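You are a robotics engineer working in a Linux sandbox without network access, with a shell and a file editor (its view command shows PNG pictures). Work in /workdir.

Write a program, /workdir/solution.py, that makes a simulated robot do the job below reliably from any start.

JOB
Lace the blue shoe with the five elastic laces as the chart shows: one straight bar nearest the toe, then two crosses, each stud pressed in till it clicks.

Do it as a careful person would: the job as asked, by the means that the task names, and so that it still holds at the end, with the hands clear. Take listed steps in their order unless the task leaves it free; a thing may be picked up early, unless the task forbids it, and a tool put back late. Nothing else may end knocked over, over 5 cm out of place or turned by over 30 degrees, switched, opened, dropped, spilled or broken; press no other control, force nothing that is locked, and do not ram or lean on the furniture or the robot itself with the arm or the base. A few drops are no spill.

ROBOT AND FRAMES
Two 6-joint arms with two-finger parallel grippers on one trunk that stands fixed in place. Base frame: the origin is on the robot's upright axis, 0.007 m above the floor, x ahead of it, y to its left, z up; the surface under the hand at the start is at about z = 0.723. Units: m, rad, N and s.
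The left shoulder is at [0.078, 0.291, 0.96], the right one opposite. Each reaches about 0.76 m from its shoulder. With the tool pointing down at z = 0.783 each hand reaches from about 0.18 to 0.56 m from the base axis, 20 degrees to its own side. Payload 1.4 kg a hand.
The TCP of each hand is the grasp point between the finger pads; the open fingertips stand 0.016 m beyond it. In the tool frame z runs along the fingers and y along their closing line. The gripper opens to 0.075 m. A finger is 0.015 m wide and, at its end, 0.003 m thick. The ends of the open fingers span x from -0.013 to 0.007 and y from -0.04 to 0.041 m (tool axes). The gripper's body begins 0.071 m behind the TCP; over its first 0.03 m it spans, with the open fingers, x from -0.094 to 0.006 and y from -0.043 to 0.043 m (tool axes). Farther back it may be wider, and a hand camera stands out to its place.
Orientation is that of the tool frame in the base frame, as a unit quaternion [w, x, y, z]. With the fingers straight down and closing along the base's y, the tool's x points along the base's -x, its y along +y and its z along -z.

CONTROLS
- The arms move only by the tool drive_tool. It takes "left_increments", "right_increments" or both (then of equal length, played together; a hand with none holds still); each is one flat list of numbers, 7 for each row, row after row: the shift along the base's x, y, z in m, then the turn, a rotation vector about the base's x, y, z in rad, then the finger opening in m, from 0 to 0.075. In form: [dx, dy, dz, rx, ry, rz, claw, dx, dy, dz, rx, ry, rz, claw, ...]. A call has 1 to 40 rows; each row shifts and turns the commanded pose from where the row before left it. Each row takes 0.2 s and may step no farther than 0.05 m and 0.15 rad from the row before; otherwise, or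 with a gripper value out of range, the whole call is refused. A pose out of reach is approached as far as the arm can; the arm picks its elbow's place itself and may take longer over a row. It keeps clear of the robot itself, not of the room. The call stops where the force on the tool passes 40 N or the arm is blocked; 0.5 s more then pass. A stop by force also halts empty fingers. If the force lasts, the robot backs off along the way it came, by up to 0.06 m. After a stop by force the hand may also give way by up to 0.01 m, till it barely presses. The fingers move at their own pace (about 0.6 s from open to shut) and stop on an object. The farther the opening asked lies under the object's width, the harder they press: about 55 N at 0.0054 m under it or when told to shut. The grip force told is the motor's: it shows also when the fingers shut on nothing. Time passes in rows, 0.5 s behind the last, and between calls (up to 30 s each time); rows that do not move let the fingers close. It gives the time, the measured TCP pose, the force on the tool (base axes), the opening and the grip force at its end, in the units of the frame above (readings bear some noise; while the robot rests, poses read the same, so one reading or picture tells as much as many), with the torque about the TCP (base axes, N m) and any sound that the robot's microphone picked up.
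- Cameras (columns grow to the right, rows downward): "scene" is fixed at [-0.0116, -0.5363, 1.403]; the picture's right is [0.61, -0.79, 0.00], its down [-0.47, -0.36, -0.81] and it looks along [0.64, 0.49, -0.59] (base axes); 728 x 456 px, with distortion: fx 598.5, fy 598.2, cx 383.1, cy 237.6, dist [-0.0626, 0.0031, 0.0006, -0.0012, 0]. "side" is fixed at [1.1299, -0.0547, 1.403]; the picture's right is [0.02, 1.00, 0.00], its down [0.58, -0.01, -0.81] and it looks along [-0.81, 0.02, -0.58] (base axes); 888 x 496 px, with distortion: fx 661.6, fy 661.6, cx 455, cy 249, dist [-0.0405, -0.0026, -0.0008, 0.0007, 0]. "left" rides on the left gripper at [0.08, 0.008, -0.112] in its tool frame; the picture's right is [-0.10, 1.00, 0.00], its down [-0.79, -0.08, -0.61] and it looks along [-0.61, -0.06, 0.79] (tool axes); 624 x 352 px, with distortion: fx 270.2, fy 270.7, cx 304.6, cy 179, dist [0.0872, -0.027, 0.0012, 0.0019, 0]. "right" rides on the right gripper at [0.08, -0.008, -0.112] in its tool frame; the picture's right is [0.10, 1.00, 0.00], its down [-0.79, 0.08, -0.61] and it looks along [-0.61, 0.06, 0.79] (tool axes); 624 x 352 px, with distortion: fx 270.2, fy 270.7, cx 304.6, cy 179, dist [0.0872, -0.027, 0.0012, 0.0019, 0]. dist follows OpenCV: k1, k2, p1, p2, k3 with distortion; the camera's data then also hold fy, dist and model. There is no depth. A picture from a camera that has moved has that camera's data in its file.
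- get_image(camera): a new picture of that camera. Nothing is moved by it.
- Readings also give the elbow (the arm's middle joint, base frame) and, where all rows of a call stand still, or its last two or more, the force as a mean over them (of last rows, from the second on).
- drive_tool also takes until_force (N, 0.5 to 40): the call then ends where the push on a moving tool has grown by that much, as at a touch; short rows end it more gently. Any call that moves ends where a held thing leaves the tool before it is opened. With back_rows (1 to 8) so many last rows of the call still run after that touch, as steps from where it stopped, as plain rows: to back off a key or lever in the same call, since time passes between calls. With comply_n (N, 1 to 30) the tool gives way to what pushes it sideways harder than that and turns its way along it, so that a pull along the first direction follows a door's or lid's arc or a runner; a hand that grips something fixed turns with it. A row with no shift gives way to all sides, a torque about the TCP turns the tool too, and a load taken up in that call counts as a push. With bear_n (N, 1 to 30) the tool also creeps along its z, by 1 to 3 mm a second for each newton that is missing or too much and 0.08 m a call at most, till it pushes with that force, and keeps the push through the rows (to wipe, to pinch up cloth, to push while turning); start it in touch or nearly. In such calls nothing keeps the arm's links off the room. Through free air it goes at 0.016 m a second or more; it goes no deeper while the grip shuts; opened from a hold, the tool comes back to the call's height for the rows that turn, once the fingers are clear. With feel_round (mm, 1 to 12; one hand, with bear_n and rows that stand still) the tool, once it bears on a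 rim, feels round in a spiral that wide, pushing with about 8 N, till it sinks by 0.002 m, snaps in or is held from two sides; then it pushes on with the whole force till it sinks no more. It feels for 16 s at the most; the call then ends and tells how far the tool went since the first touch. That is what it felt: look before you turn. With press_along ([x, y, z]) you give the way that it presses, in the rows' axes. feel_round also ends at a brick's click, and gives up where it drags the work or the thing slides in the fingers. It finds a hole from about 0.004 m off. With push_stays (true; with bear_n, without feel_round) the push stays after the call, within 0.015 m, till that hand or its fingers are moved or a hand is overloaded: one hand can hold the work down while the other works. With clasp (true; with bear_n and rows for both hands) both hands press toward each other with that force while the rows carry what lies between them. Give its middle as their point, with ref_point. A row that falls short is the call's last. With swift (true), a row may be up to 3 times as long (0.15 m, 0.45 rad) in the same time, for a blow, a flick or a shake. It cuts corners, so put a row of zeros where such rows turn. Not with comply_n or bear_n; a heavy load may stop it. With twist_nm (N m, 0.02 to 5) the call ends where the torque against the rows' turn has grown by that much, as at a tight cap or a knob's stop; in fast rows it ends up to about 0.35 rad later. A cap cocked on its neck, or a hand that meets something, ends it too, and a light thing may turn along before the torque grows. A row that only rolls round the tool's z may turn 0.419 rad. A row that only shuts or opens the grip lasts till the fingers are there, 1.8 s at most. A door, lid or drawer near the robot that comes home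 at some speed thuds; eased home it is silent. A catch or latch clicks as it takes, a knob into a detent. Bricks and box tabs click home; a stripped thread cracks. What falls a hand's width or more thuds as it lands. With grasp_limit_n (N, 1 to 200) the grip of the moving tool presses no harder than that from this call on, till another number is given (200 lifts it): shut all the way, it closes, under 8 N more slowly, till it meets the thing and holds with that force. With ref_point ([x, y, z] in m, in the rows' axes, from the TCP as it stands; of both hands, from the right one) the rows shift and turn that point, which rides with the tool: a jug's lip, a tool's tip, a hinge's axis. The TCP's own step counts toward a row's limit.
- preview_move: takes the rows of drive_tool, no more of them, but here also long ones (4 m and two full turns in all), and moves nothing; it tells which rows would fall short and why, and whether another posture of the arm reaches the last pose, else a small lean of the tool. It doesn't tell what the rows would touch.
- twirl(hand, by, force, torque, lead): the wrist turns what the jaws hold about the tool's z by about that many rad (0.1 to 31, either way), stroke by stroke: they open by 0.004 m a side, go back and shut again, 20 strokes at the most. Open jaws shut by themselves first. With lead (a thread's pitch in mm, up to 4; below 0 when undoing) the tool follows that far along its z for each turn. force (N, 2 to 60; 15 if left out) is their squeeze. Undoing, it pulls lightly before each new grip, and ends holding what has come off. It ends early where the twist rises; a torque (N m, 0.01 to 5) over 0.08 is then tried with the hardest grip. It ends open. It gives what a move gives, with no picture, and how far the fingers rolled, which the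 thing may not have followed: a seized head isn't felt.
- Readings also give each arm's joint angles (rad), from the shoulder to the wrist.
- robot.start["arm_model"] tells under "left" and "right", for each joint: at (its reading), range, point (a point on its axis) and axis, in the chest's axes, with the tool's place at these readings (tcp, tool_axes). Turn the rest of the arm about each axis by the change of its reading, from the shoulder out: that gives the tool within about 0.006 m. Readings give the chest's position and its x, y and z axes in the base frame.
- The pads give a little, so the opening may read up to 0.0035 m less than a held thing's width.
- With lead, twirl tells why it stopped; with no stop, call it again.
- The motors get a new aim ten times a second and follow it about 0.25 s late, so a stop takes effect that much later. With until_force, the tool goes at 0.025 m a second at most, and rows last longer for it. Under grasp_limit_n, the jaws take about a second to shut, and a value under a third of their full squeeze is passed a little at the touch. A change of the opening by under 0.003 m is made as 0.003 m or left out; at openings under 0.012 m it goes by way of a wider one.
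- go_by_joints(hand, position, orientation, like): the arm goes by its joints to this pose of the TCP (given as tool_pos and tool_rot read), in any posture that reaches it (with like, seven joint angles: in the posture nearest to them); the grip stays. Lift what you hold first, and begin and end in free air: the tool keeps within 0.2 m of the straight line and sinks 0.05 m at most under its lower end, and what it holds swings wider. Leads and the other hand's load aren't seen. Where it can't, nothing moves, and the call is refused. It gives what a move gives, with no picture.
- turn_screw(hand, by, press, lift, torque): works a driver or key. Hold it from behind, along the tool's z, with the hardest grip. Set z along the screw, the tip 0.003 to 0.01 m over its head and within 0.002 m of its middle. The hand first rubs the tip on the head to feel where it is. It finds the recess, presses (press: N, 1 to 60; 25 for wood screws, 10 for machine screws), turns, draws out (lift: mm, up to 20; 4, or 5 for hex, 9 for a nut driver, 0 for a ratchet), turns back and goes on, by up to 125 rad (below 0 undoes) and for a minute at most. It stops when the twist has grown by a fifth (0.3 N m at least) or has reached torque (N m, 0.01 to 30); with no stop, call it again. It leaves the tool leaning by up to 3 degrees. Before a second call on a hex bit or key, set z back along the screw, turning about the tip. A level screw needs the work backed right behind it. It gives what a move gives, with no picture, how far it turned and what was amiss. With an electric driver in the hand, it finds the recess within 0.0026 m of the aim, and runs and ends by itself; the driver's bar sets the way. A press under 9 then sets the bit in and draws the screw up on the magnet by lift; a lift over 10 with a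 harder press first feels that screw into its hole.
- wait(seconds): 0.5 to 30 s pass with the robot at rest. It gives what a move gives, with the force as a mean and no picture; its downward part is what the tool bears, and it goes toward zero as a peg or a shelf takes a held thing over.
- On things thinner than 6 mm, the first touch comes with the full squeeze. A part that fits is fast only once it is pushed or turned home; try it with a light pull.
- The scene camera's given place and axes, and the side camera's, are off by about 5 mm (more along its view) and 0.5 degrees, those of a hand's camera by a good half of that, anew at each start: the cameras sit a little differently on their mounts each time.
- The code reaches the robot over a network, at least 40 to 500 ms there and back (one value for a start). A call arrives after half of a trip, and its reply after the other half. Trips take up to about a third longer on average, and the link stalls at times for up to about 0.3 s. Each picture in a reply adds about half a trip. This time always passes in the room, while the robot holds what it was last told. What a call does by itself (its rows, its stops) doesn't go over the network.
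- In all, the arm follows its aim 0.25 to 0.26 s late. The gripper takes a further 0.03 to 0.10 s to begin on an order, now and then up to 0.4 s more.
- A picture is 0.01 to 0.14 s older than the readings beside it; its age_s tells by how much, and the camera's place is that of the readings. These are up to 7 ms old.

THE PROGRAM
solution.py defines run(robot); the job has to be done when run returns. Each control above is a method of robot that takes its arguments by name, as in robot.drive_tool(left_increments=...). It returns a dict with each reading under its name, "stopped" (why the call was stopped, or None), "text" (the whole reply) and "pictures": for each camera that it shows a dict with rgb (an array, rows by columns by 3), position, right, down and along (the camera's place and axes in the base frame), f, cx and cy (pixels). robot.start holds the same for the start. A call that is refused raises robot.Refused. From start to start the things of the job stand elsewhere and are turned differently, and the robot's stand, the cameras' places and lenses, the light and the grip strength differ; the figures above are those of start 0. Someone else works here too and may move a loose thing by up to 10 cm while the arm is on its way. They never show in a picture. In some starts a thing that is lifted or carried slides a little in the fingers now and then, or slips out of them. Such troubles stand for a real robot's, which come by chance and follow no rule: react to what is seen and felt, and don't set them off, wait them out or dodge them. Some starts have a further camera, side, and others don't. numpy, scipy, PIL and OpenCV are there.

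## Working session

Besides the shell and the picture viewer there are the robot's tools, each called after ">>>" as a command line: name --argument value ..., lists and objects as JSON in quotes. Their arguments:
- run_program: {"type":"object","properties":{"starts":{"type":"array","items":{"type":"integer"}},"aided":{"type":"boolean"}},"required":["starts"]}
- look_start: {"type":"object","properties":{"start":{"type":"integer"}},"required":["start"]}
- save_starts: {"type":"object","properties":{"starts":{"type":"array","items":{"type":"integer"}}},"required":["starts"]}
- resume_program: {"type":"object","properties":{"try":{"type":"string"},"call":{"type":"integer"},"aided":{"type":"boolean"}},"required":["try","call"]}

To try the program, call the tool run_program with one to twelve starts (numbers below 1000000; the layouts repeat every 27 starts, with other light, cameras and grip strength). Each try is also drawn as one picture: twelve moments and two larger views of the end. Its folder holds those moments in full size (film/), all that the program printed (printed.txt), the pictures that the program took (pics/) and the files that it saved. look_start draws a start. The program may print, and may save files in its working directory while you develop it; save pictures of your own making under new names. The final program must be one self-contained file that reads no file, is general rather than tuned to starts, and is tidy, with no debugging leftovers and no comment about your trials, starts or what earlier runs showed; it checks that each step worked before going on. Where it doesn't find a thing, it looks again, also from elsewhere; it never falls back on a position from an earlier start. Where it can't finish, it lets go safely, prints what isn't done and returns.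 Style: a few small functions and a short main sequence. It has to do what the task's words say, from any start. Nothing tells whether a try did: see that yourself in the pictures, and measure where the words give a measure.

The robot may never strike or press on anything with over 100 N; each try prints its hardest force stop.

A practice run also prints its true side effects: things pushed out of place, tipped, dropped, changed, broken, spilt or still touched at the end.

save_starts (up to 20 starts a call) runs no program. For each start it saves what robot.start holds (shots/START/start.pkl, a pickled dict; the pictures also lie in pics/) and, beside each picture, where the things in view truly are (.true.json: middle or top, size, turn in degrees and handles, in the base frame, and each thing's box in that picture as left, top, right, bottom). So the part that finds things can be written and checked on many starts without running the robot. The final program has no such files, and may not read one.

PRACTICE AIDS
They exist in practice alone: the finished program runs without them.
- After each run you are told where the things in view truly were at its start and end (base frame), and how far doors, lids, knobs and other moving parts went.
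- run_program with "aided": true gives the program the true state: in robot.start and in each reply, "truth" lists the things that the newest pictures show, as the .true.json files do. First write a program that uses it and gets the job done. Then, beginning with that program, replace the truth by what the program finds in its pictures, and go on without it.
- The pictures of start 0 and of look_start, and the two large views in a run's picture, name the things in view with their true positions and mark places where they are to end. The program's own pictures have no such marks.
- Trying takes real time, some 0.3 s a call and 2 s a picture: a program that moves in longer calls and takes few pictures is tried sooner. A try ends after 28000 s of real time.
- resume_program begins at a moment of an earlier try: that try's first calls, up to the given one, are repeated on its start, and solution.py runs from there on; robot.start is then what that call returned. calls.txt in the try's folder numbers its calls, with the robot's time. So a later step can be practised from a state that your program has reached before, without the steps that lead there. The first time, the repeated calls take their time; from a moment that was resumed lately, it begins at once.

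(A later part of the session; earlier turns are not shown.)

```bash
cd /workdir && cat src/c_shoe.py src/d_stud.py
```

```text
# ---------------------------------------------------------------- the studs and the shoe

# Stud frame: origin in the middle of the head, z along the peg, x along the cord.
HEAD_RADIUS, HEAD_HALF, BEVEL = 6 * MM, 5.3 * MM, 0.8 * MM
PEG_RADIUS, PEG_TIP = 1.9 * MM, np.array([0, 0, 11]) * MM
CORD_RADIUS, CORD_LEVEL, LACE_LENGTH = 1.7 * MM, 2.5 * MM, 62 * MM
HEAD_POINTS = np.vstack([circle(HEAD_RADIUS, 12) + UP * z for z in (-HEAD_HALF, 0, HEAD_HALF)])
STUD_POINTS = np.r_[HEAD_POINTS, [PEG_TIP]]

# Shoe frame: origin at the root of the tongue, x toward the heel, z up. Eyelets 0 to 4 run
# from the toe to the heel on the side of -y, and 5 to 9 face them.
EYELET_PLACES = MM * np.array([(8.77, 21.75, 12.45), (24.21, 21.60, 20.68), (39.48, 21.23, 29.20),
                               (54.80, 20.31, 37.47), (71.70, 21.65, 39.99)])
EYELET_NORMALS = np.array([(-0.43, 0.12, 0.89), (-0.48, 0.20, 0.85), (-0.48, 0.30, 0.83),
                           (-0.37, 0.50, 0.79), (-0.26, 0.70, 0.66)])
EYELET_PLACES, EYELET_NORMALS = (np.r_[half * [1, -1, 1], half] for half in (EYELET_PLACES, EYELET_NORMALS))

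# The chart: a bar 0-5, a cross 2-6 and 1-7, a cross 4-8 and 3-9.
LACING = np.array([0, 5, 2, 6, 1, 7, 4, 8, 3, 9])
PARTNERS = [5, 7, 6, 9, 8, 0, 2, 1, 4, 3]
EYELETS = Pose(EYELET_PLACES, axes(-EYELET_NORMALS, EYELET_PLACES[PARTNERS] - EYELET_PLACES))
SEATED_STUDS = EYELETS @ Pose(-UP * HEAD_HALF)
RING_RADIUS = 4.4 * MM
INSTEP = np.array([42, 0, 27]) * MM
SOLE_BELOW_SHOE, TABLE_BELOW_SHOE = 58 * MM, 79 * MM

# The upper: at each x, its distance from a line 25 mm under the origin, every 10 degrees from the top down.
UPPER_X = MM * np.array([-78, -62, -40, -20, 0, 10, 25, 40, 55, 70, 85, 100, 130, 175, 200])
UPPER_RADIUS = MM * np.array([
    [1, 1, 1, 1, 2, 2, 3, 4, 5, 8],
    [20, 20, 20, 21, 22, 24, 25, 27, 29, 30],
    [28, 29, 30, 31, 32, 35, 37, 38, 39, 40],
    [32, 33, 34, 35, 37, 40, 42, 44, 44, 44],
    [36, 36, 38, 39, 41, 44, 46, 47, 47, 46],
    [40, 41, 42, 44, 45, 46, 47, 47, 47, 46],
    [49, 49, 50, 51, 51, 50, 48, 47, 47, 46],
    [57, 58, 58, 57, 55, 51, 48, 46, 45, 44],
    [67, 67, 65, 60, 56, 51, 48, 45, 42, 41],
    [75, 74, 68, 61, 55, 51, 47, 44, 42, 40],
    [85, 85, 73, 62, 54, 49, 46, 43, 40, 39],
    [83, 85, 79, 64, 53, 47, 44, 41, 38, 37],
    [79, 81, 80, 70, 53, 47, 42, 38, 36, 34],
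    [95, 95, 85, 66, 53, 47, 41, 37, 34, 32],
    [1, 1, 1, 1, 2, 2, 3, 4, 5, 8]])
UPPER_STEEPNESS = np.sqrt(1 + np.gradient(UPPER_RADIUS, UPPER_X, axis=0).clip(-1, 1) ** 2
                          + np.gradient(np.log(UPPER_RADIUS), 10 * DEG, axis=1).clip(-2, 0.5) ** 2)


def shoe_distance(points):
    """Distance of points (shoe frame) from the shoe and the board that holds it."""
    x, y, z = np.moveaxis(points, -1, 0)
    where = [np.interp(x, UPPER_X, range(len(UPPER_X))), np.arctan2(abs(y), z + 0.025) / (10 * DEG)]
    radius, steepness = (map_coordinates(table, where, order=1, mode="nearest")
                         for table in (UPPER_RADIUS, UPPER_STEEPNESS))
    beyond = x - x.clip(UPPER_X[0], UPPER_X[-1])
    upper = (np.sqrt(y ** 2 + (z + 0.025) ** 2 + beyond ** 2) - radius) / steepness
    board = np.maximum.reduce([z + 0.038, abs(y) - 0.085, abs(x - 0.06) - 0.18])
    return np.minimum(upper, board)


def facing(view, shoe, eyelets, least):
    placed = shoe @ EYELETS
    return [e for e in eyelets if unit(placed.p[e] - view.pose.p) @ placed.z[e] > least]


def ring_candidates(view, shoe, eyelets, span):
    """Bright rings within `span` pixels of where each eyelet is expected: (number, column, row)."""
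    pad = span + 40
    image = np.pad(blur(np.log(view.rgb[..., :2].min(-1) + 15), 0.5), pad, mode="edge")
    found = []
    for e in facing(view, shoe, eyelets, 0.35):
        eyelet = shoe @ EYELETS[e]
        middle = view.project(eyelet.p)
        if (middle < 0).any() or (middle > view.rgb.shape[1::-1]).any():
            continue
        ring, cloth = (np.array([image[v - span:v + span + 1, u - span:u + span + 1]
                                 for u, v in view.project(eyelet(circle(r, 12))).round().astype(int) + pad])
                       for r in (3.5 * MM, 5.8 * MM))
        score = blur(np.sort(np.minimum(ring - cloth, 0.7), axis=0)[:10].mean(0), 0.8)
        peaks = np.argwhere((score == cv2.dilate(score, np.ones((7, 7)))) & (score > 0.22))
        found += [(e, *(middle + peak[::-1] - span)) for peak in peaks]
    return found


def ring_centre(view, eyelet, pixel):
    """The centre of a ring to a fraction of a pixel, or None where its rim is not clear."""
    rim = view.project(eyelet(circle(RING_RADIUS, 24))) - view.project(eyelet.p)
    normals = unit((np.roll(rim, -1, 0) - np.roll(rim, 1, 0))[:, ::-1] * [1, -1])
    normals *= np.sign(dot(normals, rim))[:, None]
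    left, top = np.maximum(pixel.astype(int) - 20, 0)
    patch = view.rgb[top:top + 41, left:left + 41]
    if min(patch.shape[:2]) < 10:
        return None
    pixel = pixel - (left, top)
    for span in (2, 1.3):
        seen, slope = edges(-patch[..., 0], pixel + rim, normals, span)
        outside = pixel + rim + 2 * normals
        clear = (slope > 6) & (sample(patch[..., 2], outside) > 1.2 * sample(patch[..., 0], outside))
        if clear.sum() < 16:
            return None
        A, b = np.c_[normals, np.ones(24)][clear], dot(seen - pixel - rim, normals)[clear]
        change = np.linalg.lstsq(A, b, rcond=None)[0]
        pixel = pixel + change[:2]
    return pixel + (left, top) if np.std(A @ change - b) < 0.45 else None


def agreeing(marks, expected, span):
    """Of marks (number, column, row), those that are off their expected pixels in the same way: {number: pixel}."""
    if not marks:
        return {}
    number, pixel = np.array(marks)[:, 0].astype(int), np.array(marks)[:, 1:]
    shift = pixel - expected[number]
    apart = norm(shift[:, None] - shift) / (2.5 + span / 6)
    best = (np.exp(-apart ** 2).sum(1) - 0.5 * norm(shift) / span).argmax()
    return {int(number[k]): pixel[k] for k in np.argsort(-apart[best]) if apart[best, k] < 1.3}


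def find_eyelets(view, shoe, eyelets, span):
    """The eyelets that show near their expected places: {number: pixel}."""
    rough = agreeing(ring_candidates(view, shoe, eyelets, span), view.project(shoe(EYELETS.p)), span)
    found = {e: ring_centre(view, shoe @ EYELETS[e], pixel) for e, pixel in rough.items()}
    return {e: pixel for e, pixel in found.items() if pixel is not None}


# ---------------------------------------------------------------- studs in pictures

ZOOM = 3


class Patch:
    """A part of a picture as two maps: the distance to anything orange, and to an edge of it."""

    def __init__(self, view, point, reach):
        self.view, self.size = view, view.pixel_size(point)
        half = int(reach / self.size) + 1
        self.corner = view.project(point).round() - half
        rgb = cv2.getRectSubPix(view.rgb, (2 * half + 1,) * 2, tuple(self.corner + half))
        rgb = blur(cv2.resize(rgb, None, fx=ZOOM, fy=ZOOM, interpolation=cv2.INTER_CUBIC), 1.6)
        self.to_orange = self.distances(warm(rgb))
        lines = cv2.Canny(rgb.clip(0, 255).astype(np.uint8), 10, 20, L2gradient=True) > 0
        self.to_edge = blur(self.distances(lines & (self.to_orange < self.size)), 0.7)

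    def distances(self, mask):
        return cv2.distanceTransform((~mask).astype(np.uint8), cv2.DIST_L2, 5).clip(0, 999) * self.size / ZOOM

    def lookup(self, points):
        pixels = (self.view.project(points) - self.corner + 0.5) * ZOOM - 0.5
        pixels = pixels.clip(0, len(self.to_edge) - 1)
        return sample(self.to_edge, pixels), sample(self.to_orange, pixels, 0)


def stud_outline(stud, eye):
    """Points on the edges of studs as seen from `eye`, and the weight of each as evidence."""
    sight = unit(stud.p - eye)
    along = dot(sight, stud.z)[..., None]
    across, facing_eye = np.sqrt(1 - along ** 2), Pose(stud.p, axes(stud.z, -np.sign(along) * sight))
    arc = (circle(HEAD_RADIUS - BEVEL, 18) + UP * (HEAD_HALF - BEVEL))[np.arange(-4, 5)]
    sides = grid([0], [BEVEL - HEAD_RADIUS, HEAD_RADIUS - BEVEL], [-3 * MM, 0, 3 * MM])
    head = facing_eye(np.r_[arc, -arc, sides])
    rims = np.r_[arc * [1, 1, -1], arc * [-1, 1, 1]] * 1.11

    def aside(points):
        offset = points - stud.p[..., None, :]
        return offset - sight[..., None, :] * dot(offset, sight[..., None, :])[..., None]

    peg = np.r_[grid([0], [-PEG_RADIUS, PEG_RADIUS], [7 * MM, 8.7 * MM]), [PEG_TIP] * 2]
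    cord = stud(grid(MM * np.array([8, 10, 12]), [0], [CORD_LEVEL]))
    flank = CORD_RADIUS * unit(np.cross(stud.x, sight))[..., None, :]
    cord_shows = 0.7 * np.clip(norm(aside(cord)) / MM - 7, 0, 1)
    peg_shows = np.clip(((peg[:, 2] - HEAD_HALF) * across - HEAD_RADIUS * abs(along)) / MM - 0.5, 0, 1)
    apart = np.minimum(3 * across, 1)
    inner = 0.5 * apart * np.minimum(3 * abs(along), 1) * np.ones(9)
    weights = [np.ones(18) + 0 * along, apart * np.ones(6), inner * (along > 0), inner * (along < 0),
               peg_shows, cord_shows, cord_shows]
    points = [head + BEVEL * unit(aside(head)), facing_eye(np.r_[rims, peg]), cord + flank, cord - flank]
    return np.concatenate(points, -2), np.concatenate(weights, -1)


def stud_score(stud, patches, shows=lambda points: 1, strict=1.5):
    """How well studs in these poses match the pictures; about 1 for a stud in plain view."""
    total = 0
    for patch in patches:
        points, weights = stud_outline(stud, patch.view.pose.p)
        to_edge, to_orange = patch.lookup(points)
        match = 1.2 / (1 + (to_edge / (0.6 * MM)) ** 2) - 0.2 - np.clip(to_orange / MM - 0.5, 0, strict)
        total = total + dot(match, weights * shows(points)) / 26
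    return total / len(patches)


def fit_stud(views, guess, shift, spin, **options):
    """The stud's pose within about `shift` and `spin` (along its own axes) of the guess, and its score."""
    patches = [Patch(view, guess.p, 0.02 + 2 * np.max(shift)) for view in views]
    spread = np.r_[shift * np.ones(3), spin * np.ones(3)]

    def placed(x):
        return guess @ Pose().nudged(x * spread)

    def score(x):
        return stud_score(placed(x), patches, **options) - 0.01 * dot(x, x)

    x, _ = anneal(score, np.random.default_rng(0).normal(size=(4000, 6)), 0.4)
    return placed(x), stud_score(placed(x), patches, **options)


def refind(view, stud, least=0.2):
    """The stud shifted across the line of sight to where the picture shows it."""
    steps = np.arange(-5, 5.1, 0.25) * MM
    tries = stud + grid(steps, steps, [0]) @ axes(stud.p - view.pose.p, view.pose.x).T
    scores = stud_score(tries, [Patch(view, stud.p, 0.025)], strict=0.3)
    best = np.argmax(scores - (norm(tries.p - stud.p) / 0.012) ** 2)
    note_draw(view, tries[best])
    note("refind", (tries.p[best] - stud.p) @ view.pose.R * 1e3, scores[best])
    if scores[best] < least:
        raise Trouble("the stud is not where it was")
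    return tries[best]


def spots(views, places, known=(), least=0.25):
    """Up to four places where the pictures agree on a stud's head other than the known ones, the clearest first."""
    total = 0
    for view in views:
        r, g, b = np.moveaxis(blur(view.rgb, 1), -1, 0)
        image, hidden = np.clip(np.minimum(r - g, 2 * (g - b)) / (r + 30), 0, 1), np.zeros(r.shape)
        for head in known:
            cv2.fillConvexPoly(hidden, cv2.convexHull(view.project(head).round().astype(np.int32)), 1)
        pixels, size = view.project(places)[:, None], view.pixel_size(places)[:, None, None]
        inner, outer = (pixels + circle(radius, 12)[:, :2] / size for radius in (4.8 * MM, 8.5 * MM))
        filled = np.sort(sample(image, inner, 0), 1)[:, :4].mean(1)
        around = np.sort(sample(image * (1 - hidden), outer, 0), 1)[:, 3:9].mean(1)
        total += np.sqrt(np.maximum(filled - around, 0)) * (1 - 0.6 * sample(hidden, inner, 0).mean(1)) / len(views)
    found = []
    while total.max() > least and len(found) < 4:
        note("spot", places[total.argmax()] * 1e3, total.max())
        found.append(places[total.argmax()])
        total[norm(places - found[-1]) < 0.012] = 0
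    return found


def find_stud(views, near):
    """The pose of a stud that lies any way round near a place, and its score."""
    patches = [Patch(view, near, 0.025) for view in views]
    tips = np.repeat(sphere(300), 8, 0)
    tries = Pose(near, axes(tips, np.random.default_rng(0).normal(size=tips.shape)))
    scores, found = stud_score(tries, patches), []
    for _ in range(8):
        guess = tries[scores.argmax()]
        scores[tips @ guess.z > 0.75] = -np.inf
        found.append(fit_stud(views, guess, 1.5 * MM, [0.35, 0.35, 1.5]))
    note("find_stud", [(s.z.round(1).tolist(), round(float(c), 2)) for s, c in sorted(found, key=lambda f: -f[1])[:5]])
    return max(found, key=lambda pair: pair[1] - 0.04 * pair[0].z @ UP)
```

```bash
cd /workdir && cat src/f_plan.py
```

```text
# ---------------------------------------------------------------- planning moves

OPENING = 20 * MM


class Job:
    """What is known of the work."""

    def __init__(self, robot):
        self.robot = robot
        self.left, self.right = Arm(robot, "left"), Arm(robot, "right")
        self.shoe = self.holder = None
        self.stock = list(range(5))  # the laces in the holder
        self.order = LACING.tolist()
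        self.seated = []  # the eyelets with a stud in them
        self.astray = None  # where a lace between holder and shoe was last known to be
        self.regrips = 0  # how often the present stud has been given up for a new grip

    @property
    def to_do(self):
        return [e for e in self.order if e not in self.seated]

    @property
    def tethered(self):
        """Whether the present lace has one stud in the shoe already."""
        return PARTNERS[self.to_do[0]] in self.seated

    def other(self, arm):
        return self.left if arm is self.right else self.right

    def ground(self, points):
        """Distance of points from the table, the shoe and the holder."""
        x, y, z = np.moveaxis(self.holder.inverse()(points), -1, 0)
        holder = np.maximum.reduce([abs(x) - 0.055, abs(y) - 0.11, z + 0.006])
        return np.minimum.reduce([shoe_distance(self.shoe.inverse()(points)), holder, z + TABLE_BELOW_HOLDER])

    def studs(self):
        """The poses of the studs in the shoe and in the holder."""
        seated = self.shoe @ SEATED_STUDS[self.seated]
        stock = self.holder @ HOLDER_STUDS[self.stock + [k + 5 for k in self.stock]]
        return Pose(np.r_[seated.p, stock.p], np.r_[seated.R, stock.R])

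    def from_studs(self, points):
        """Distance of points from the heads of those studs."""
        local = self.studs().inverse()(points.reshape(-1, 3))
        apart = np.maximum(norm(local[..., :2]) - HEAD_RADIUS, abs(local[..., 2]) - HEAD_HALF)
        return apart.min(0, initial=1).reshape(points.shape[:-1])

    def clearance(self, points):
        return np.minimum(self.ground(points), self.from_studs(points))

    def in_sight(self, view, place):
        return self.clearance(place + np.outer(np.arange(0.008, 0.06, 0.002), unit(view.pose.p - place))).min() > -MM


def strain(job, arm, tools, opening, sunk=0, other=None):
    """How awkward tool poses are: near 0 when well in reach and clear of everything, over 1 when not.

    `sunk` is how far the ground is known to lie under its model here, `other` where the other hand will be.
    """
    spare = arm.solve(tools)[1]
    tools, shape = tools[spare > 0], hand_points(opening)
    points, from_tips = tools(shape), norm(shape - FINGERTIP)
    other_hand = cKDTree((other or job.other(arm).pose)(hand_points(job.other(arm).width)))
    heads = tools.inverse()(job.studs()(HEAD_POINTS).reshape(-1, 3))
    gaps = [(job.ground(points) + sunk - 0.06 * from_tips).min(-1),
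            np.c_[finger_distance(heads, opening), job.from_studs(points[:, shape[:, 2] > 0.01])].min(-1),
            (other_hand.query(points, distance_upper_bound=0.1)[0] - 0.02 - 0.15 * from_tips).min(-1) / 6]
    cost = np.full(len(spare), np.inf)
    cost[spare > 0] = np.exp(-np.array(gaps) / (1.2 * MM)).sum(0)
    return cost + np.exp(-abs(spare) / 0.1) + 4 * np.exp(-abs(spare) / 0.025)


def best_of(costs, what):
    note("   best", what, np.min(costs))
    if np.min(costs) > 6:
        raise Trouble(f"there is no room {what}")
    return np.argmin(costs)


def travel(job, arm, goal, step=0.035, sunk=0):
    """Take the fingertips to the goal, straight or in as low an arc as keeps the hand clear."""
    q, spare = arm.solve(goal)
    if spare < 0:
        raise Trouble(f"the {arm.side} hand cannot reach there")
    start, shift = arm.pose(FINGERTIP), goal(FINGERTIP) - arm.pose(FINGERTIP)
    paths, costs = [], []
    for arc in (0, 0.006, 0.015, 0.03, 0.06, 0.1):
        count = int(1.5 * max((norm(shift) + arc) / step, norm(q - arm.q) / 0.16)) + 2
        t = np.sin(np.linspace(0, np.pi / 2, count + 1)[1:, None]) ** 2
        R = arm.true_pose(arm.q + (q - arm.q) * t).R
        path = arm.solve(pointing(start + shift * t + UP * arc * np.sin(np.pi * t) ** 0.7, R))[0]
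        paths.append(np.vstack([path[:-1].clip(arm.low + 0.04, arm.high - 0.04), q]))
        tools = arm.true_pose(paths[-1][:-1])
        scraping = arm.held is not None and job.clearance((tools @ arm.held)(STUD_POINTS)).min() + sunk < MM
        costs.append(strain(job, arm, tools, max(arm.width, arm.claw), sunk).max() + 8 * arc + 0.2 * scraping)
    arm.follow(paths[best_of(np.array(costs) / 3, f"for the {arm.side} hand to get there")])


def peek(job, arm, target, way, gap, roll=0):
    """A picture of a target `gap` beyond the fingertips, looking as nearly along `way` as the arm can.

    The camera keeps to the side of the arm's base, turned by `roll`.
    """
    side = turn(UP * roll) @ unit((arm.base - target) * [1, 1, 0]) - UP
    ways = sphere(1500)
    ways = np.repeat(ways[np.argsort(-ways @ way)[:250]], 5, 0)
    rolls = np.tile([-1, -0.5, 0, 0.5, 1], 250)
    R = axes(ways, side) @ turn(UP * rolls[:, None]) @ axes(SIGHT, AHEAD).T
    tools = pointing(target - gap * ways, R)
    rise = np.min([(job.ground(target - far * ways) - job.ground(target[None])) / far for far in (0.02, 0.06)], 0)
    cost = 10 * (1 - ways @ unit(way)) + 0.2 * rolls ** 2 + 10 * np.maximum(0.3 - rise, 0)
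    travel(job, arm, tools[best_of(cost + strain(job, arm, tools, arm.claw, -8 * MM), "to look")])
    return arm.look()


def all_grasps():
    """Ways to hold a stud, as its pose in the tool frame; the fingertips keep off its cord and its underside."""
    spin, tilt, shallow = grid(np.arange(0, 360, 15) * DEG, np.r_[-90:95:5, 110:270:20] * DEG, [0, 1]).T
    R, slant = turn(-LEFT * tilt[:, None]) @ turn(UP * spin[:, None]), abs(np.sin(tilt))
    over_cord = abs(np.sin(spin)) > 0.55
    depth = np.where(over_cord, 0.3 - 1.5 * slant ** 2, 2 - 3.2 * slant) - shallow * (1.3 + 2 * slant)
    return Pose(FINGERTIP + MM * (np.outer(1 - 3 * slant ** 4, UP) - depth[:, None] * R[..., 2]), R)


GRASPS = all_grasps()
PLAIN_GRASP = Pose(FINGERTIP, axes(UP, LEFT))
# A dangling stud is met from a little below, so that the upper finger does not push its cord away.
FROM_BELOW = Pose(MM * np.array([-2, 0, -1]), turn(-0.1 * LEFT))
SQUARE = np.r_[[np.zeros(3)], circle(6 * DEG, 4)]
ASKEW = np.vstack([circle(lean * DEG, 8) for lean in (20, 32, 45, 58)])


def flimsiness(grasp):
    """How much of a stud's head the fingers leave uncovered: 0 for a full grip, about 1 for a shallow one."""
    return np.maximum(dot(grasp.p - FINGERTIP, grasp.z) / MM - 0.7, 0) / 1.5


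def best_seat(job, grasp, leans):
    """The handiest of these leans for a held stud with its peg in the next eyelet: its cost and the stud's pose."""
    hole = job.shoe @ EYELETS[job.to_do[0]]
    spins = np.repeat(np.arange(-60, 61, 15) * DEG, len(leans))
    leans = np.tile(leans, (9, 1))
    tips = Pose(UP * MM * (5.7 - 7 * norm(leans))[:, None], turn(leans) @ turn(UP * spins[:, None]))
    studs = hole @ tips @ Pose(-PEG_TIP)
    costs = (strain(job, job.right, studs @ grasp.inverse(), 15 * MM, 2 * MM) + spins ** 2
             + 0.8 * norm(leans) + 2 * np.maximum(norm(leans) - 0.56, 0)
             + np.exp(-job.from_studs(studs(HEAD_POINTS)).min(1) / MM - 1))
    return costs.min(), studs[costs.argmin()]


def plan_seat(job, grasp):
    """How to bring a held stud into the next eyelet: the cost, its pose, and whether it can be pressed home so.

    If not, it is only stood askew in the eyelet, to be gripped anew.
    """
    cost, stud = best_seat(job, grasp, SQUARE)
    cost += grasp.z[0] ** 2 + 8 * (1 - grasp.z[2]) ** 2 + 0.15 * flimsiness(grasp)
    bother = 0.8 + 0.4 * job.regrips
    if job.tethered and cost > bother:
        detour, askew = best_seat(job, grasp, ASKEW)
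        if min(bother, 2.5) + detour < cost:
            return min(bother, 2.5) + detour, askew, False
    return cost, stud, True


def meeting_places(job):
    """Poses in which a stud may dangle for the right hand to take it, the handiest first."""
    return Pose([0.47, 0.24, job.holder.p[2] + 0.155], axes(grid([0.15, 0.7, 1.6], [1], [0.1]), UP))


def plan_meeting(job, held, grasp):
    """How to hold a lace out for the right hand's grasp: the cost, the dangling stud's pose and the left hand's."""
    dangling = meeting_places(job)
    bends = np.vstack([circle(bend, 24) for bend in (0.1, 0.6, 1.1, 1.5)])
    lifts = UP * (LACE_LENGTH - 0.004 * norm(bends)[:, None] ** 2) - 0.01 * np.cross(UP, bends)
    tools = Pose(dangling.p[:, None] + lifts, turn(bends) @ axes(dangling.z * [1, 1, 0], -UP)[:, None]) @ held.inverse()
    costs = np.array([strain(job, job.left, tools[k], 0.03, other=taking) + 0.5 * (1 + tools.z[k] @ taking.z)
                      + strain(job, job.right, taking + np.outer([0, -0.05], taking.z), OPENING, other=Pose()).sum()
                      + 0.5 * abs(bends @ dangling.z[k]) + 0.8 * (k > 0)
                      for k, taking in enumerate(dangling @ (grasp @ FROM_BELOW).inverse())])
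    k, bend = np.unravel_index(costs.argmin(), costs.shape)
    return costs.min(), dangling[k], tools[k, bend]


def onward_cost(job, arm, grasp):
    """How awkward it is to go on with a stud in this grasp; at worst it has to be put down again."""
    return min(plan_meeting(job, grasp, PLAIN_GRASP)[0] / 2 if arm is job.left else plan_seat(job, grasp)[0], 4)


def choose_grasp(job, arm, costs):
    """The grasp that is best for both taking a stud, at these costs, and going on with it."""
    totals = np.full(len(costs), np.inf)
    for k in np.argsort(costs):
        if costs[k] < min(totals.min(), 6):
            totals[k] = costs[k] + 0.1 * flimsiness(GRASPS[k]) + onward_cost(job, arm, GRASPS[k])
    return GRASPS[best_of(0.8 * totals, "to take hold of the stud")]


def way_back(job, arm, tool, sunk=0):
    """The clearest direction between the finger pads in which to come to a tool pose or leave it."""
    angles = np.arange(-60, 61, 15) * DEG
    ways = turn(tool.y * angles[:, None]) @ -tool.z
    costs = sum(strain(job, arm, tool + far * ways, max(arm.claw, arm.width), sunk) for far in (0.005, 0.015, 0.035))
    return ways[np.argmin(costs + 0.02 * angles ** 2)]
```

```bash
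cd /workdir && cat src/h_skills.py src/i_main.py
```

```text
# ---------------------------------------------------------------- taking studs

def check_held(arm, view=None):
    """Make sure that the stud is between the fingers, and measure how it sits there."""
    if not arm.holding:
        raise Trouble(f"the {arm.side} hand holds no stud")
    view = (view or arm.look()).at(arm.mount)
    across = np.cross(LEFT, SIGHT)
    slides = np.arange(-6, 6, 0.2) * MM
    tries = Pose(arm.held.p * [1, 0, 1] + slides[:, None] * across, axes(arm.held.z * [1, 0, 1], arm.held.x))
    scores = stud_score(tries, [Patch(view, arm.held.p, 0.022)],
                        lambda points: (abs(points[..., 1]) < 4.2 * MM) * (np.arange(54) < 48))
    seen = tries[np.argmax(scores - (slides / 0.015) ** 2)]
    note_draw(view, seen)
    note("held", seen.p * 1e3, seen.z, scores.max(), "moved", (seen.p - arm.held.p) @ across * 1e3)
    note_held(arm, seen)
    arm.held = seen


def close_on(job, arm, stud, grasp, sunk=0, opening=OPENING):
    """Bring the fingers round a stud, correct the aim by looking on the way, and grip it."""
    arm.claw = opening
    back = way_back(job, arm, stud @ grasp.inverse(), sunk)
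    note("grasp", grasp.p * 1e3, grasp.z, grasp.x)
    travel(job, arm, stud @ grasp.inverse() + 0.035 * back, sunk=sunk)
    for far, within in ((0.013, 3 * MM), (0.005, 1.8 * MM)):
        arm.settle(stud @ grasp.inverse() + far * back, within)
        stud = refind(arm.look(), stud)
    arm.settle(stud @ grasp.inverse(), 0.9 * MM)
    arm.held = arm.pose.inverse() @ stud
    arm.grip()
    check_held(arm)


def lift(job, arm):
    """Draw a lace straight up till it hangs free, and bring it nearer; the hand leans only as its reach demands."""
    out, leans = unit((arm.pose.p - arm.base) * [1, 1, 0]), np.linspace(-0.5, 0.5, 21)
    for shift in (0.015 * UP, 0.06 * UP, 0.05 * UP + 0.4 * (0.38 - arm.pose.p[0]) * AHEAD):
        tools = pointing(arm.pose(FINGERTIP) + shift, turn(np.outer(leans, np.cross(UP, out))) @ arm.pose.R)
        arm.move(tools[np.argmin(strain(job, arm, tools, arm.width, 3 * MM) + 3 * abs(leans))], norm(shift) / 4)


def let_go(job, arm):
    arm.release(max(arm.claw, min(arm.width + 5 * MM, 15 * MM)))
    arm.move(arm.pose + 0.025 * way_back(job, arm, arm.pose), 0.006)


def put_down(job, arm):
    """Lay the held lace on the bare table, drawing it out straight on the way down."""
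    job.astray = np.array([0.38, 0, job.holder.p[2] - 0.006])
    out = unit(job.astray - arm.base)
    tool = pointing(job.astray, axes(out - 0.6 * UP, -out))
    travel(job, arm, tool + (0.07 * UP + 0.04 * AHEAD))
    arm.move(tool, 0.008)
    let_go(job, arm)


def take_from_holder(job):
    """Lift the handiest lace out of the holder by one of its studs, with the left hand if it reaches."""
    laces = check_holder(job)
    studs = job.holder @ HOLDER_STUDS[laces]
    tools = studs[:, None] @ GRASPS.inverse()
    costs = np.array([[strain(job, arm, tools[k], OPENING, MM) + extra + norm(studs.p[k] - arm.base)
                       for k in range(len(laces))] for arm, extra in ((job.left, 0), (job.right, 2))])
    costs += 3 * norm(tools.z - unit(0.7 * job.holder.x - UP)) ** 2
    side, k, _ = np.unravel_index(best_of(costs, "at the holder"), costs.shape)
    arm = (job.left, job.right)[side]
    park(job, job.other(arm))
    close_on(job, arm, studs[k], choose_grasp(job, arm, costs[side, k] - costs.min()), MM)
    job.stock.remove(laces[k])
    job.astray = studs.p[k]
    lift(job, arm)


def find_dangling(job, arm, dangling, tool):
    """The pose of the dangling stud, from two views on either side of the hand's way to it."""
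    arm.claw, views = 0.05, []
    for side in (-1, 1):
        steps = side * np.linspace(0, 0.05, 6)[:, None] * unit(np.cross(UP, tool.R @ SIGHT))
        tools = tool + (steps - 0.05 * tool.z)
        travel(job, arm, tools[best_of(strain(job, arm, tools, arm.claw) - 25 * norm(steps), "to look")])
        views.append(arm.look())
    near = spots(views, dangling.p + grid(*[np.arange(-0.036, 0.036, 0.0015)] * 3))
    if not near:
        raise Trouble("the dangling stud cannot be made out")
    studs = [fit_stud([view], Pose(near[0], dangling.R), 2 * MM, [0.07, 0.04, 0.03])[0] for view in views]
    places = np.array([stud.p for stud in studs])
    note_draw(views[0], studs[0])
    note_draw(views[1], studs[1])
    note("dangling", (places - dangling.p).ravel() * 1e3, studs[0].z, studs[1].z)
    return Pose(meeting(places, unit(places - [view.pose.p for view in views])), axes(studs[0].z + studs[1].z, UP))


def hand_over(job):
    """Hold a lace out by one stud with the left hand, and let the right hand take the stud that dangles."""
    left, right = job.left, job.right
    tools = meeting_places(job)[0] @ (GRASPS @ FROM_BELOW).inverse()
    oddness = 2 - GRASPS.z[:, 2] - abs(GRASPS.x[:, 1])
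    grasp = choose_grasp(job, right, strain(job, right, tools, OPENING, other=Pose()) + oddness)
    cost, dangling, giving = plan_meeting(job, left.held, grasp)
    note("meeting", cost, dangling.z)
    if cost > 7:
        return put_down(job, left)
    tool = dangling @ (grasp @ FROM_BELOW).inverse()
    travel(job, left, giving)
    check_held(left)
    stud = find_dangling(job, right, dangling, tool)
    note("dangling", (stud.p - dangling.p) * 1e3)
    note_truth(stud.p, 0.08)
    tools = stud @ (GRASPS @ FROM_BELOW).inverse()
    costs = strain(job, right, tools, OPENING) + 0.2 * norm(rotvec(tools.R @ tool.R.T)) ** 2 + oddness
    close_on(job, right, stud, choose_grasp(job, right, costs) @ FROM_BELOW, opening=25 * MM)
    left.release(0.03)
    park(job, left)


def take_loose(job, arm, stud):
    sunk = max(-job.ground(stud(STUD_POINTS)).min(), -2 * MM)
    costs = strain(job, arm, stud @ GRASPS.inverse(), OPENING, sunk)
    close_on(job, arm, stud, choose_grasp(job, arm, costs), sunk)


def take_from_shoe(job):
    """Pick up the free stud of the lace whose other stud is in the shoe."""
    arm, anchor = job.right, EYELETS.p[PARTNERS[job.to_do[0]]]
    likely = job.shoe(anchor * [[1, -1.5, 1], [1, 0, 1], [1, 2, 0]])
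    stud = find_loose(job, arm, likely, resting_places(job, job.shoe(anchor), 0.072))
    take_loose(job, arm, stud)
    ways = 0.01 * sphere(200)
    arm.move(arm.pose + ways[np.argmax(job.clearance(stud.p + ways) + 0.5 * ways @ (UP - 0.5 * stud.z))], 0.005)


def take_dropped(job):
    arm, place = find_dropped(job)
    take_loose(job, arm, find_loose(job, arm, [place, place], resting_places(job, place, 0.03)))
    lift(job, arm)


# ---------------------------------------------------------------- pressing studs in

def pressing(arm, tools, forces):
    """Joint commands that make the held stud's tip push with these forces in these tool poses."""
    q = arm.solve(tools)[0]
    loads = np.c_[forces, np.cross(tools.R @ arm.held(PEG_TIP), forces)]
    return q + loads @ arm.jacobian(q[0] + arm.offset) / STIFFNESS


def press_in(job):
    """Press the held stud home from where it stands, harder and rocking it if need be; tells whether it has clicked.

    The push is aimed at the sole, so that it cannot tip the shoe.
    """
    arm = job.right
    stud, arm.clicked = arm.pose @ arm.held, False
    local = job.shoe.inverse() @ stud
    on_sole = local.p - local.z * (local.p[2] + SOLE_BELOW_SHOE) / local.z[2]
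    way = unit(job.shoe(on_sole.clip([-1, -0.024, -1], [1, 0.024, 1])) - stud.p)
    stages = np.array([(0, 6), (0, 16), (0, 24), (0, 31), (0, 37), (0.12, 36), (-0.12, 36), (0.22, 36), (-0.22, 36)])
    with suppress(Trouble):
        for before, stage in zip(stages, stages[1:]):
            leans, forces = np.linspace(before, stage, 8).T[..., None]
            tools = Pose(stud(PEG_TIP), turn(leans * arm.pose.y) @ stud.R) @ Pose(-PEG_TIP) @ arm.held.inverse()
            arm.drive(pressing(arm, tools, forces * way))
            gone = (stud.inverse() @ arm.pose @ arm.held)(PEG_TIP) - PEG_TIP
            note("pressed", stage, gone * 1e3)
            note_peg(job)
            if arm.clicked or norm(gone - 5 * MM * UP) > 9 * MM:
                break
        arm.drive(np.linspace(arm.command, arm.q, 6)[1:])
    return arm.clicked


def lay_across(job, stud):
    """Lower a lace beyond the far row of eyelets; drawn across from there, its free stud tips up onto its peg."""
    arm, (x, y, _) = job.right, EYELETS.p[job.to_do[0]]
    across, heelward = -np.sign(y) * job.shoe.y, min(0.022, 0.074 - x)
    place = stud.p - 0.014 * stud.z + 0.052 * across + 0.03 * UP + heelward * (job.shoe.x + 0.5 * UP)
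    leans = np.linspace(0.2, 1, 5)
    studs = Pose(place, axes(leans[:, None] * job.shoe.x - UP, across + (0.3 + 22 * heelward) * job.shoe.x))
    tools = studs @ arm.held.inverse()
    costs = strain(job, arm, tools, arm.width) + strain(job, arm, tools + 0.05 * UP, arm.width) + leans / 2
    tool = tools[costs.argmin()] if costs.min() < 6 else Pose(place, stud.R) @ arm.held.inverse()
    note("lay", costs)
    travel(job, arm, tool + 0.05 * UP)
    arm.move(tool, 0.012)


def aim(job, stud):
    """Hold the stud short of this pose, where it leaves its eyelet in sight, and look: gives the eyelet's pose."""
    arm = job.right
    tool = stud @ arm.held.inverse() + -0.015 * stud.z
    aside = tool.R @ np.cross(SIGHT, LEFT)
    travel(job, arm, tool + np.clip(0.0135 + 0.02 * stud.z @ aside, 0, 0.013) * aside, 0.008, 2 * MM)
    view = arm.look()
    check_held(arm, view)
    found = find_eyelets(view, job.shoe, job.to_do, 10)
    shoe = realign(view, job.shoe, EYELETS.p, found, [2 * MM, 2 * MM, MM, 0.005])
    note("aim", job.to_do[0], sorted(found), (shoe.p - job.shoe.p) * 1e3, "cost", *np.insert(np.array(plan_seat(job, arm.held)[::2], object), 1, "home"), "turn", rotvec((job.shoe @ EYELETS[job.to_do[0]]).R.T @ stud.R) / DEG)
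    note_peg(job)
    return shoe @ EYELETS[job.to_do[0]]


def enter(arm, hole, R):
    """Set the held stud's peg into the hole; tells whether the readings show it in the middle."""
    tool = Pose(hole.p, R) @ Pose(-PEG_TIP) @ arm.held.inverse()
    for allowed in (1.4 * MM, 1.8 * MM, 2.2 * MM):
        arm.settle(tool + -0.004 * hole.z, 1.2 * MM)
        arm.move(tool + 0.006 * hole.z, 0.002, free=False)
        off = (arm.pose(FINGERTIP) - tool(FINGERTIP)) @ hole.R
        note("entered", off * 1e3)
        if norm(off[:2]) < allowed:
            return True
    return False


def insert(job):
    """Bring the held stud into the next eyelet; tells whether it has clicked."""
    arm = job.right
    cost, stud, home = plan_seat(job, arm.held)
    if cost > 5:
        raise Trouble("the stud cannot be brought to its eyelet in this grip")
    if not job.tethered:
        lay_across(job, stud)
    for last in (False, False, True):
        entered = enter(arm, aim(job, stud), stud.R) or last
        note_peg(job)
        if entered and home and press_in(job):
            return True
        if job.tethered and entered and (last or not home):
            break
        arm.move(arm.pose + -0.012 * stud.z, 0.003, free=False)
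    return False


def seat(job):
    """Press the stud in the right hand into the next eyelet; if it will not go in, give it up for a new grip."""
    job.regrips += 1
    try:
        if insert(job):
            job.seated, job.astray, job.regrips = job.seated + job.to_do[:1], None, 0
    except Trouble as trouble:
        print(f"Taking a new grip: {trouble}.")
        note_trouble(job)
    note_truth(job.right.pose(FINGERTIP), 0.012)
    if job.regrips and not job.tethered:
        check_held(job.right)
        lift(job, job.right)
        put_down(job, job.right)
    else:
        let_go(job, job.right)
    check_shoe(job)


# ---------------------------------------------------------------- the job

def advance(job):
    """Take the next step that brings a stud into the next eyelet."""
    if job.right.holding:
        seat(job)
    elif job.left.holding:
        hand_over(job)
    elif job.tethered:
        take_from_shoe(job)
    elif job.astray is not None:
        take_dropped(job)
    else:
        take_from_holder(job)


def withdraw(job):
    """Take the empty hands out of the way, and note where one of them has lost a lace."""
    for arm in (job.left, job.right):
        arm.read(job.robot.wait(seconds=0.5))
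        if not arm.holding:
            if arm.held is not None and job.astray is not None:
                job.astray = arm.pose(FINGERTIP)
            for step in (let_go, park):
                with suppress(Trouble, job.robot.Refused):
                    step(job, arm)


def give_up(job, trouble):
    print(f"Not done: {len(job.to_do)} of the 10 studs are not in the shoe, because {trouble}.")
    for arm in (job.left, job.right):
        with suppress(Trouble, job.robot.Refused):
            if arm.holding:
                (let_go if job.tethered else put_down)(job, arm)


def lace(job):
    """Fill the eyelets one by one; each lace begins on the side that is farther from the right arm."""
    if job.shoe.inverse()(job.right.base)[1] < 0:
        job.order = ((LACING + 5) % 10).tolist()
    for _ in range(90):
        note_state(job)
        try:
            advance(job)
        except (Trouble, job.robot.Refused) as trouble:
            print(f"Trying again: {trouble}.")
            note_trouble(job)
            withdraw(job)
        if not job.to_do:
            return
    raise Trouble("too many steps went wrong")


def run(robot):
    job = Job(robot)
    note_resume(job)
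    try:
        find_work(job)
        survey_holder(job)
        survey_shoe(job)
        lace(job)
        print("All ten studs have clicked home.")
    except (Trouble, robot.Refused) as trouble:
        give_up(job, trouble)
    withdraw(job)
```

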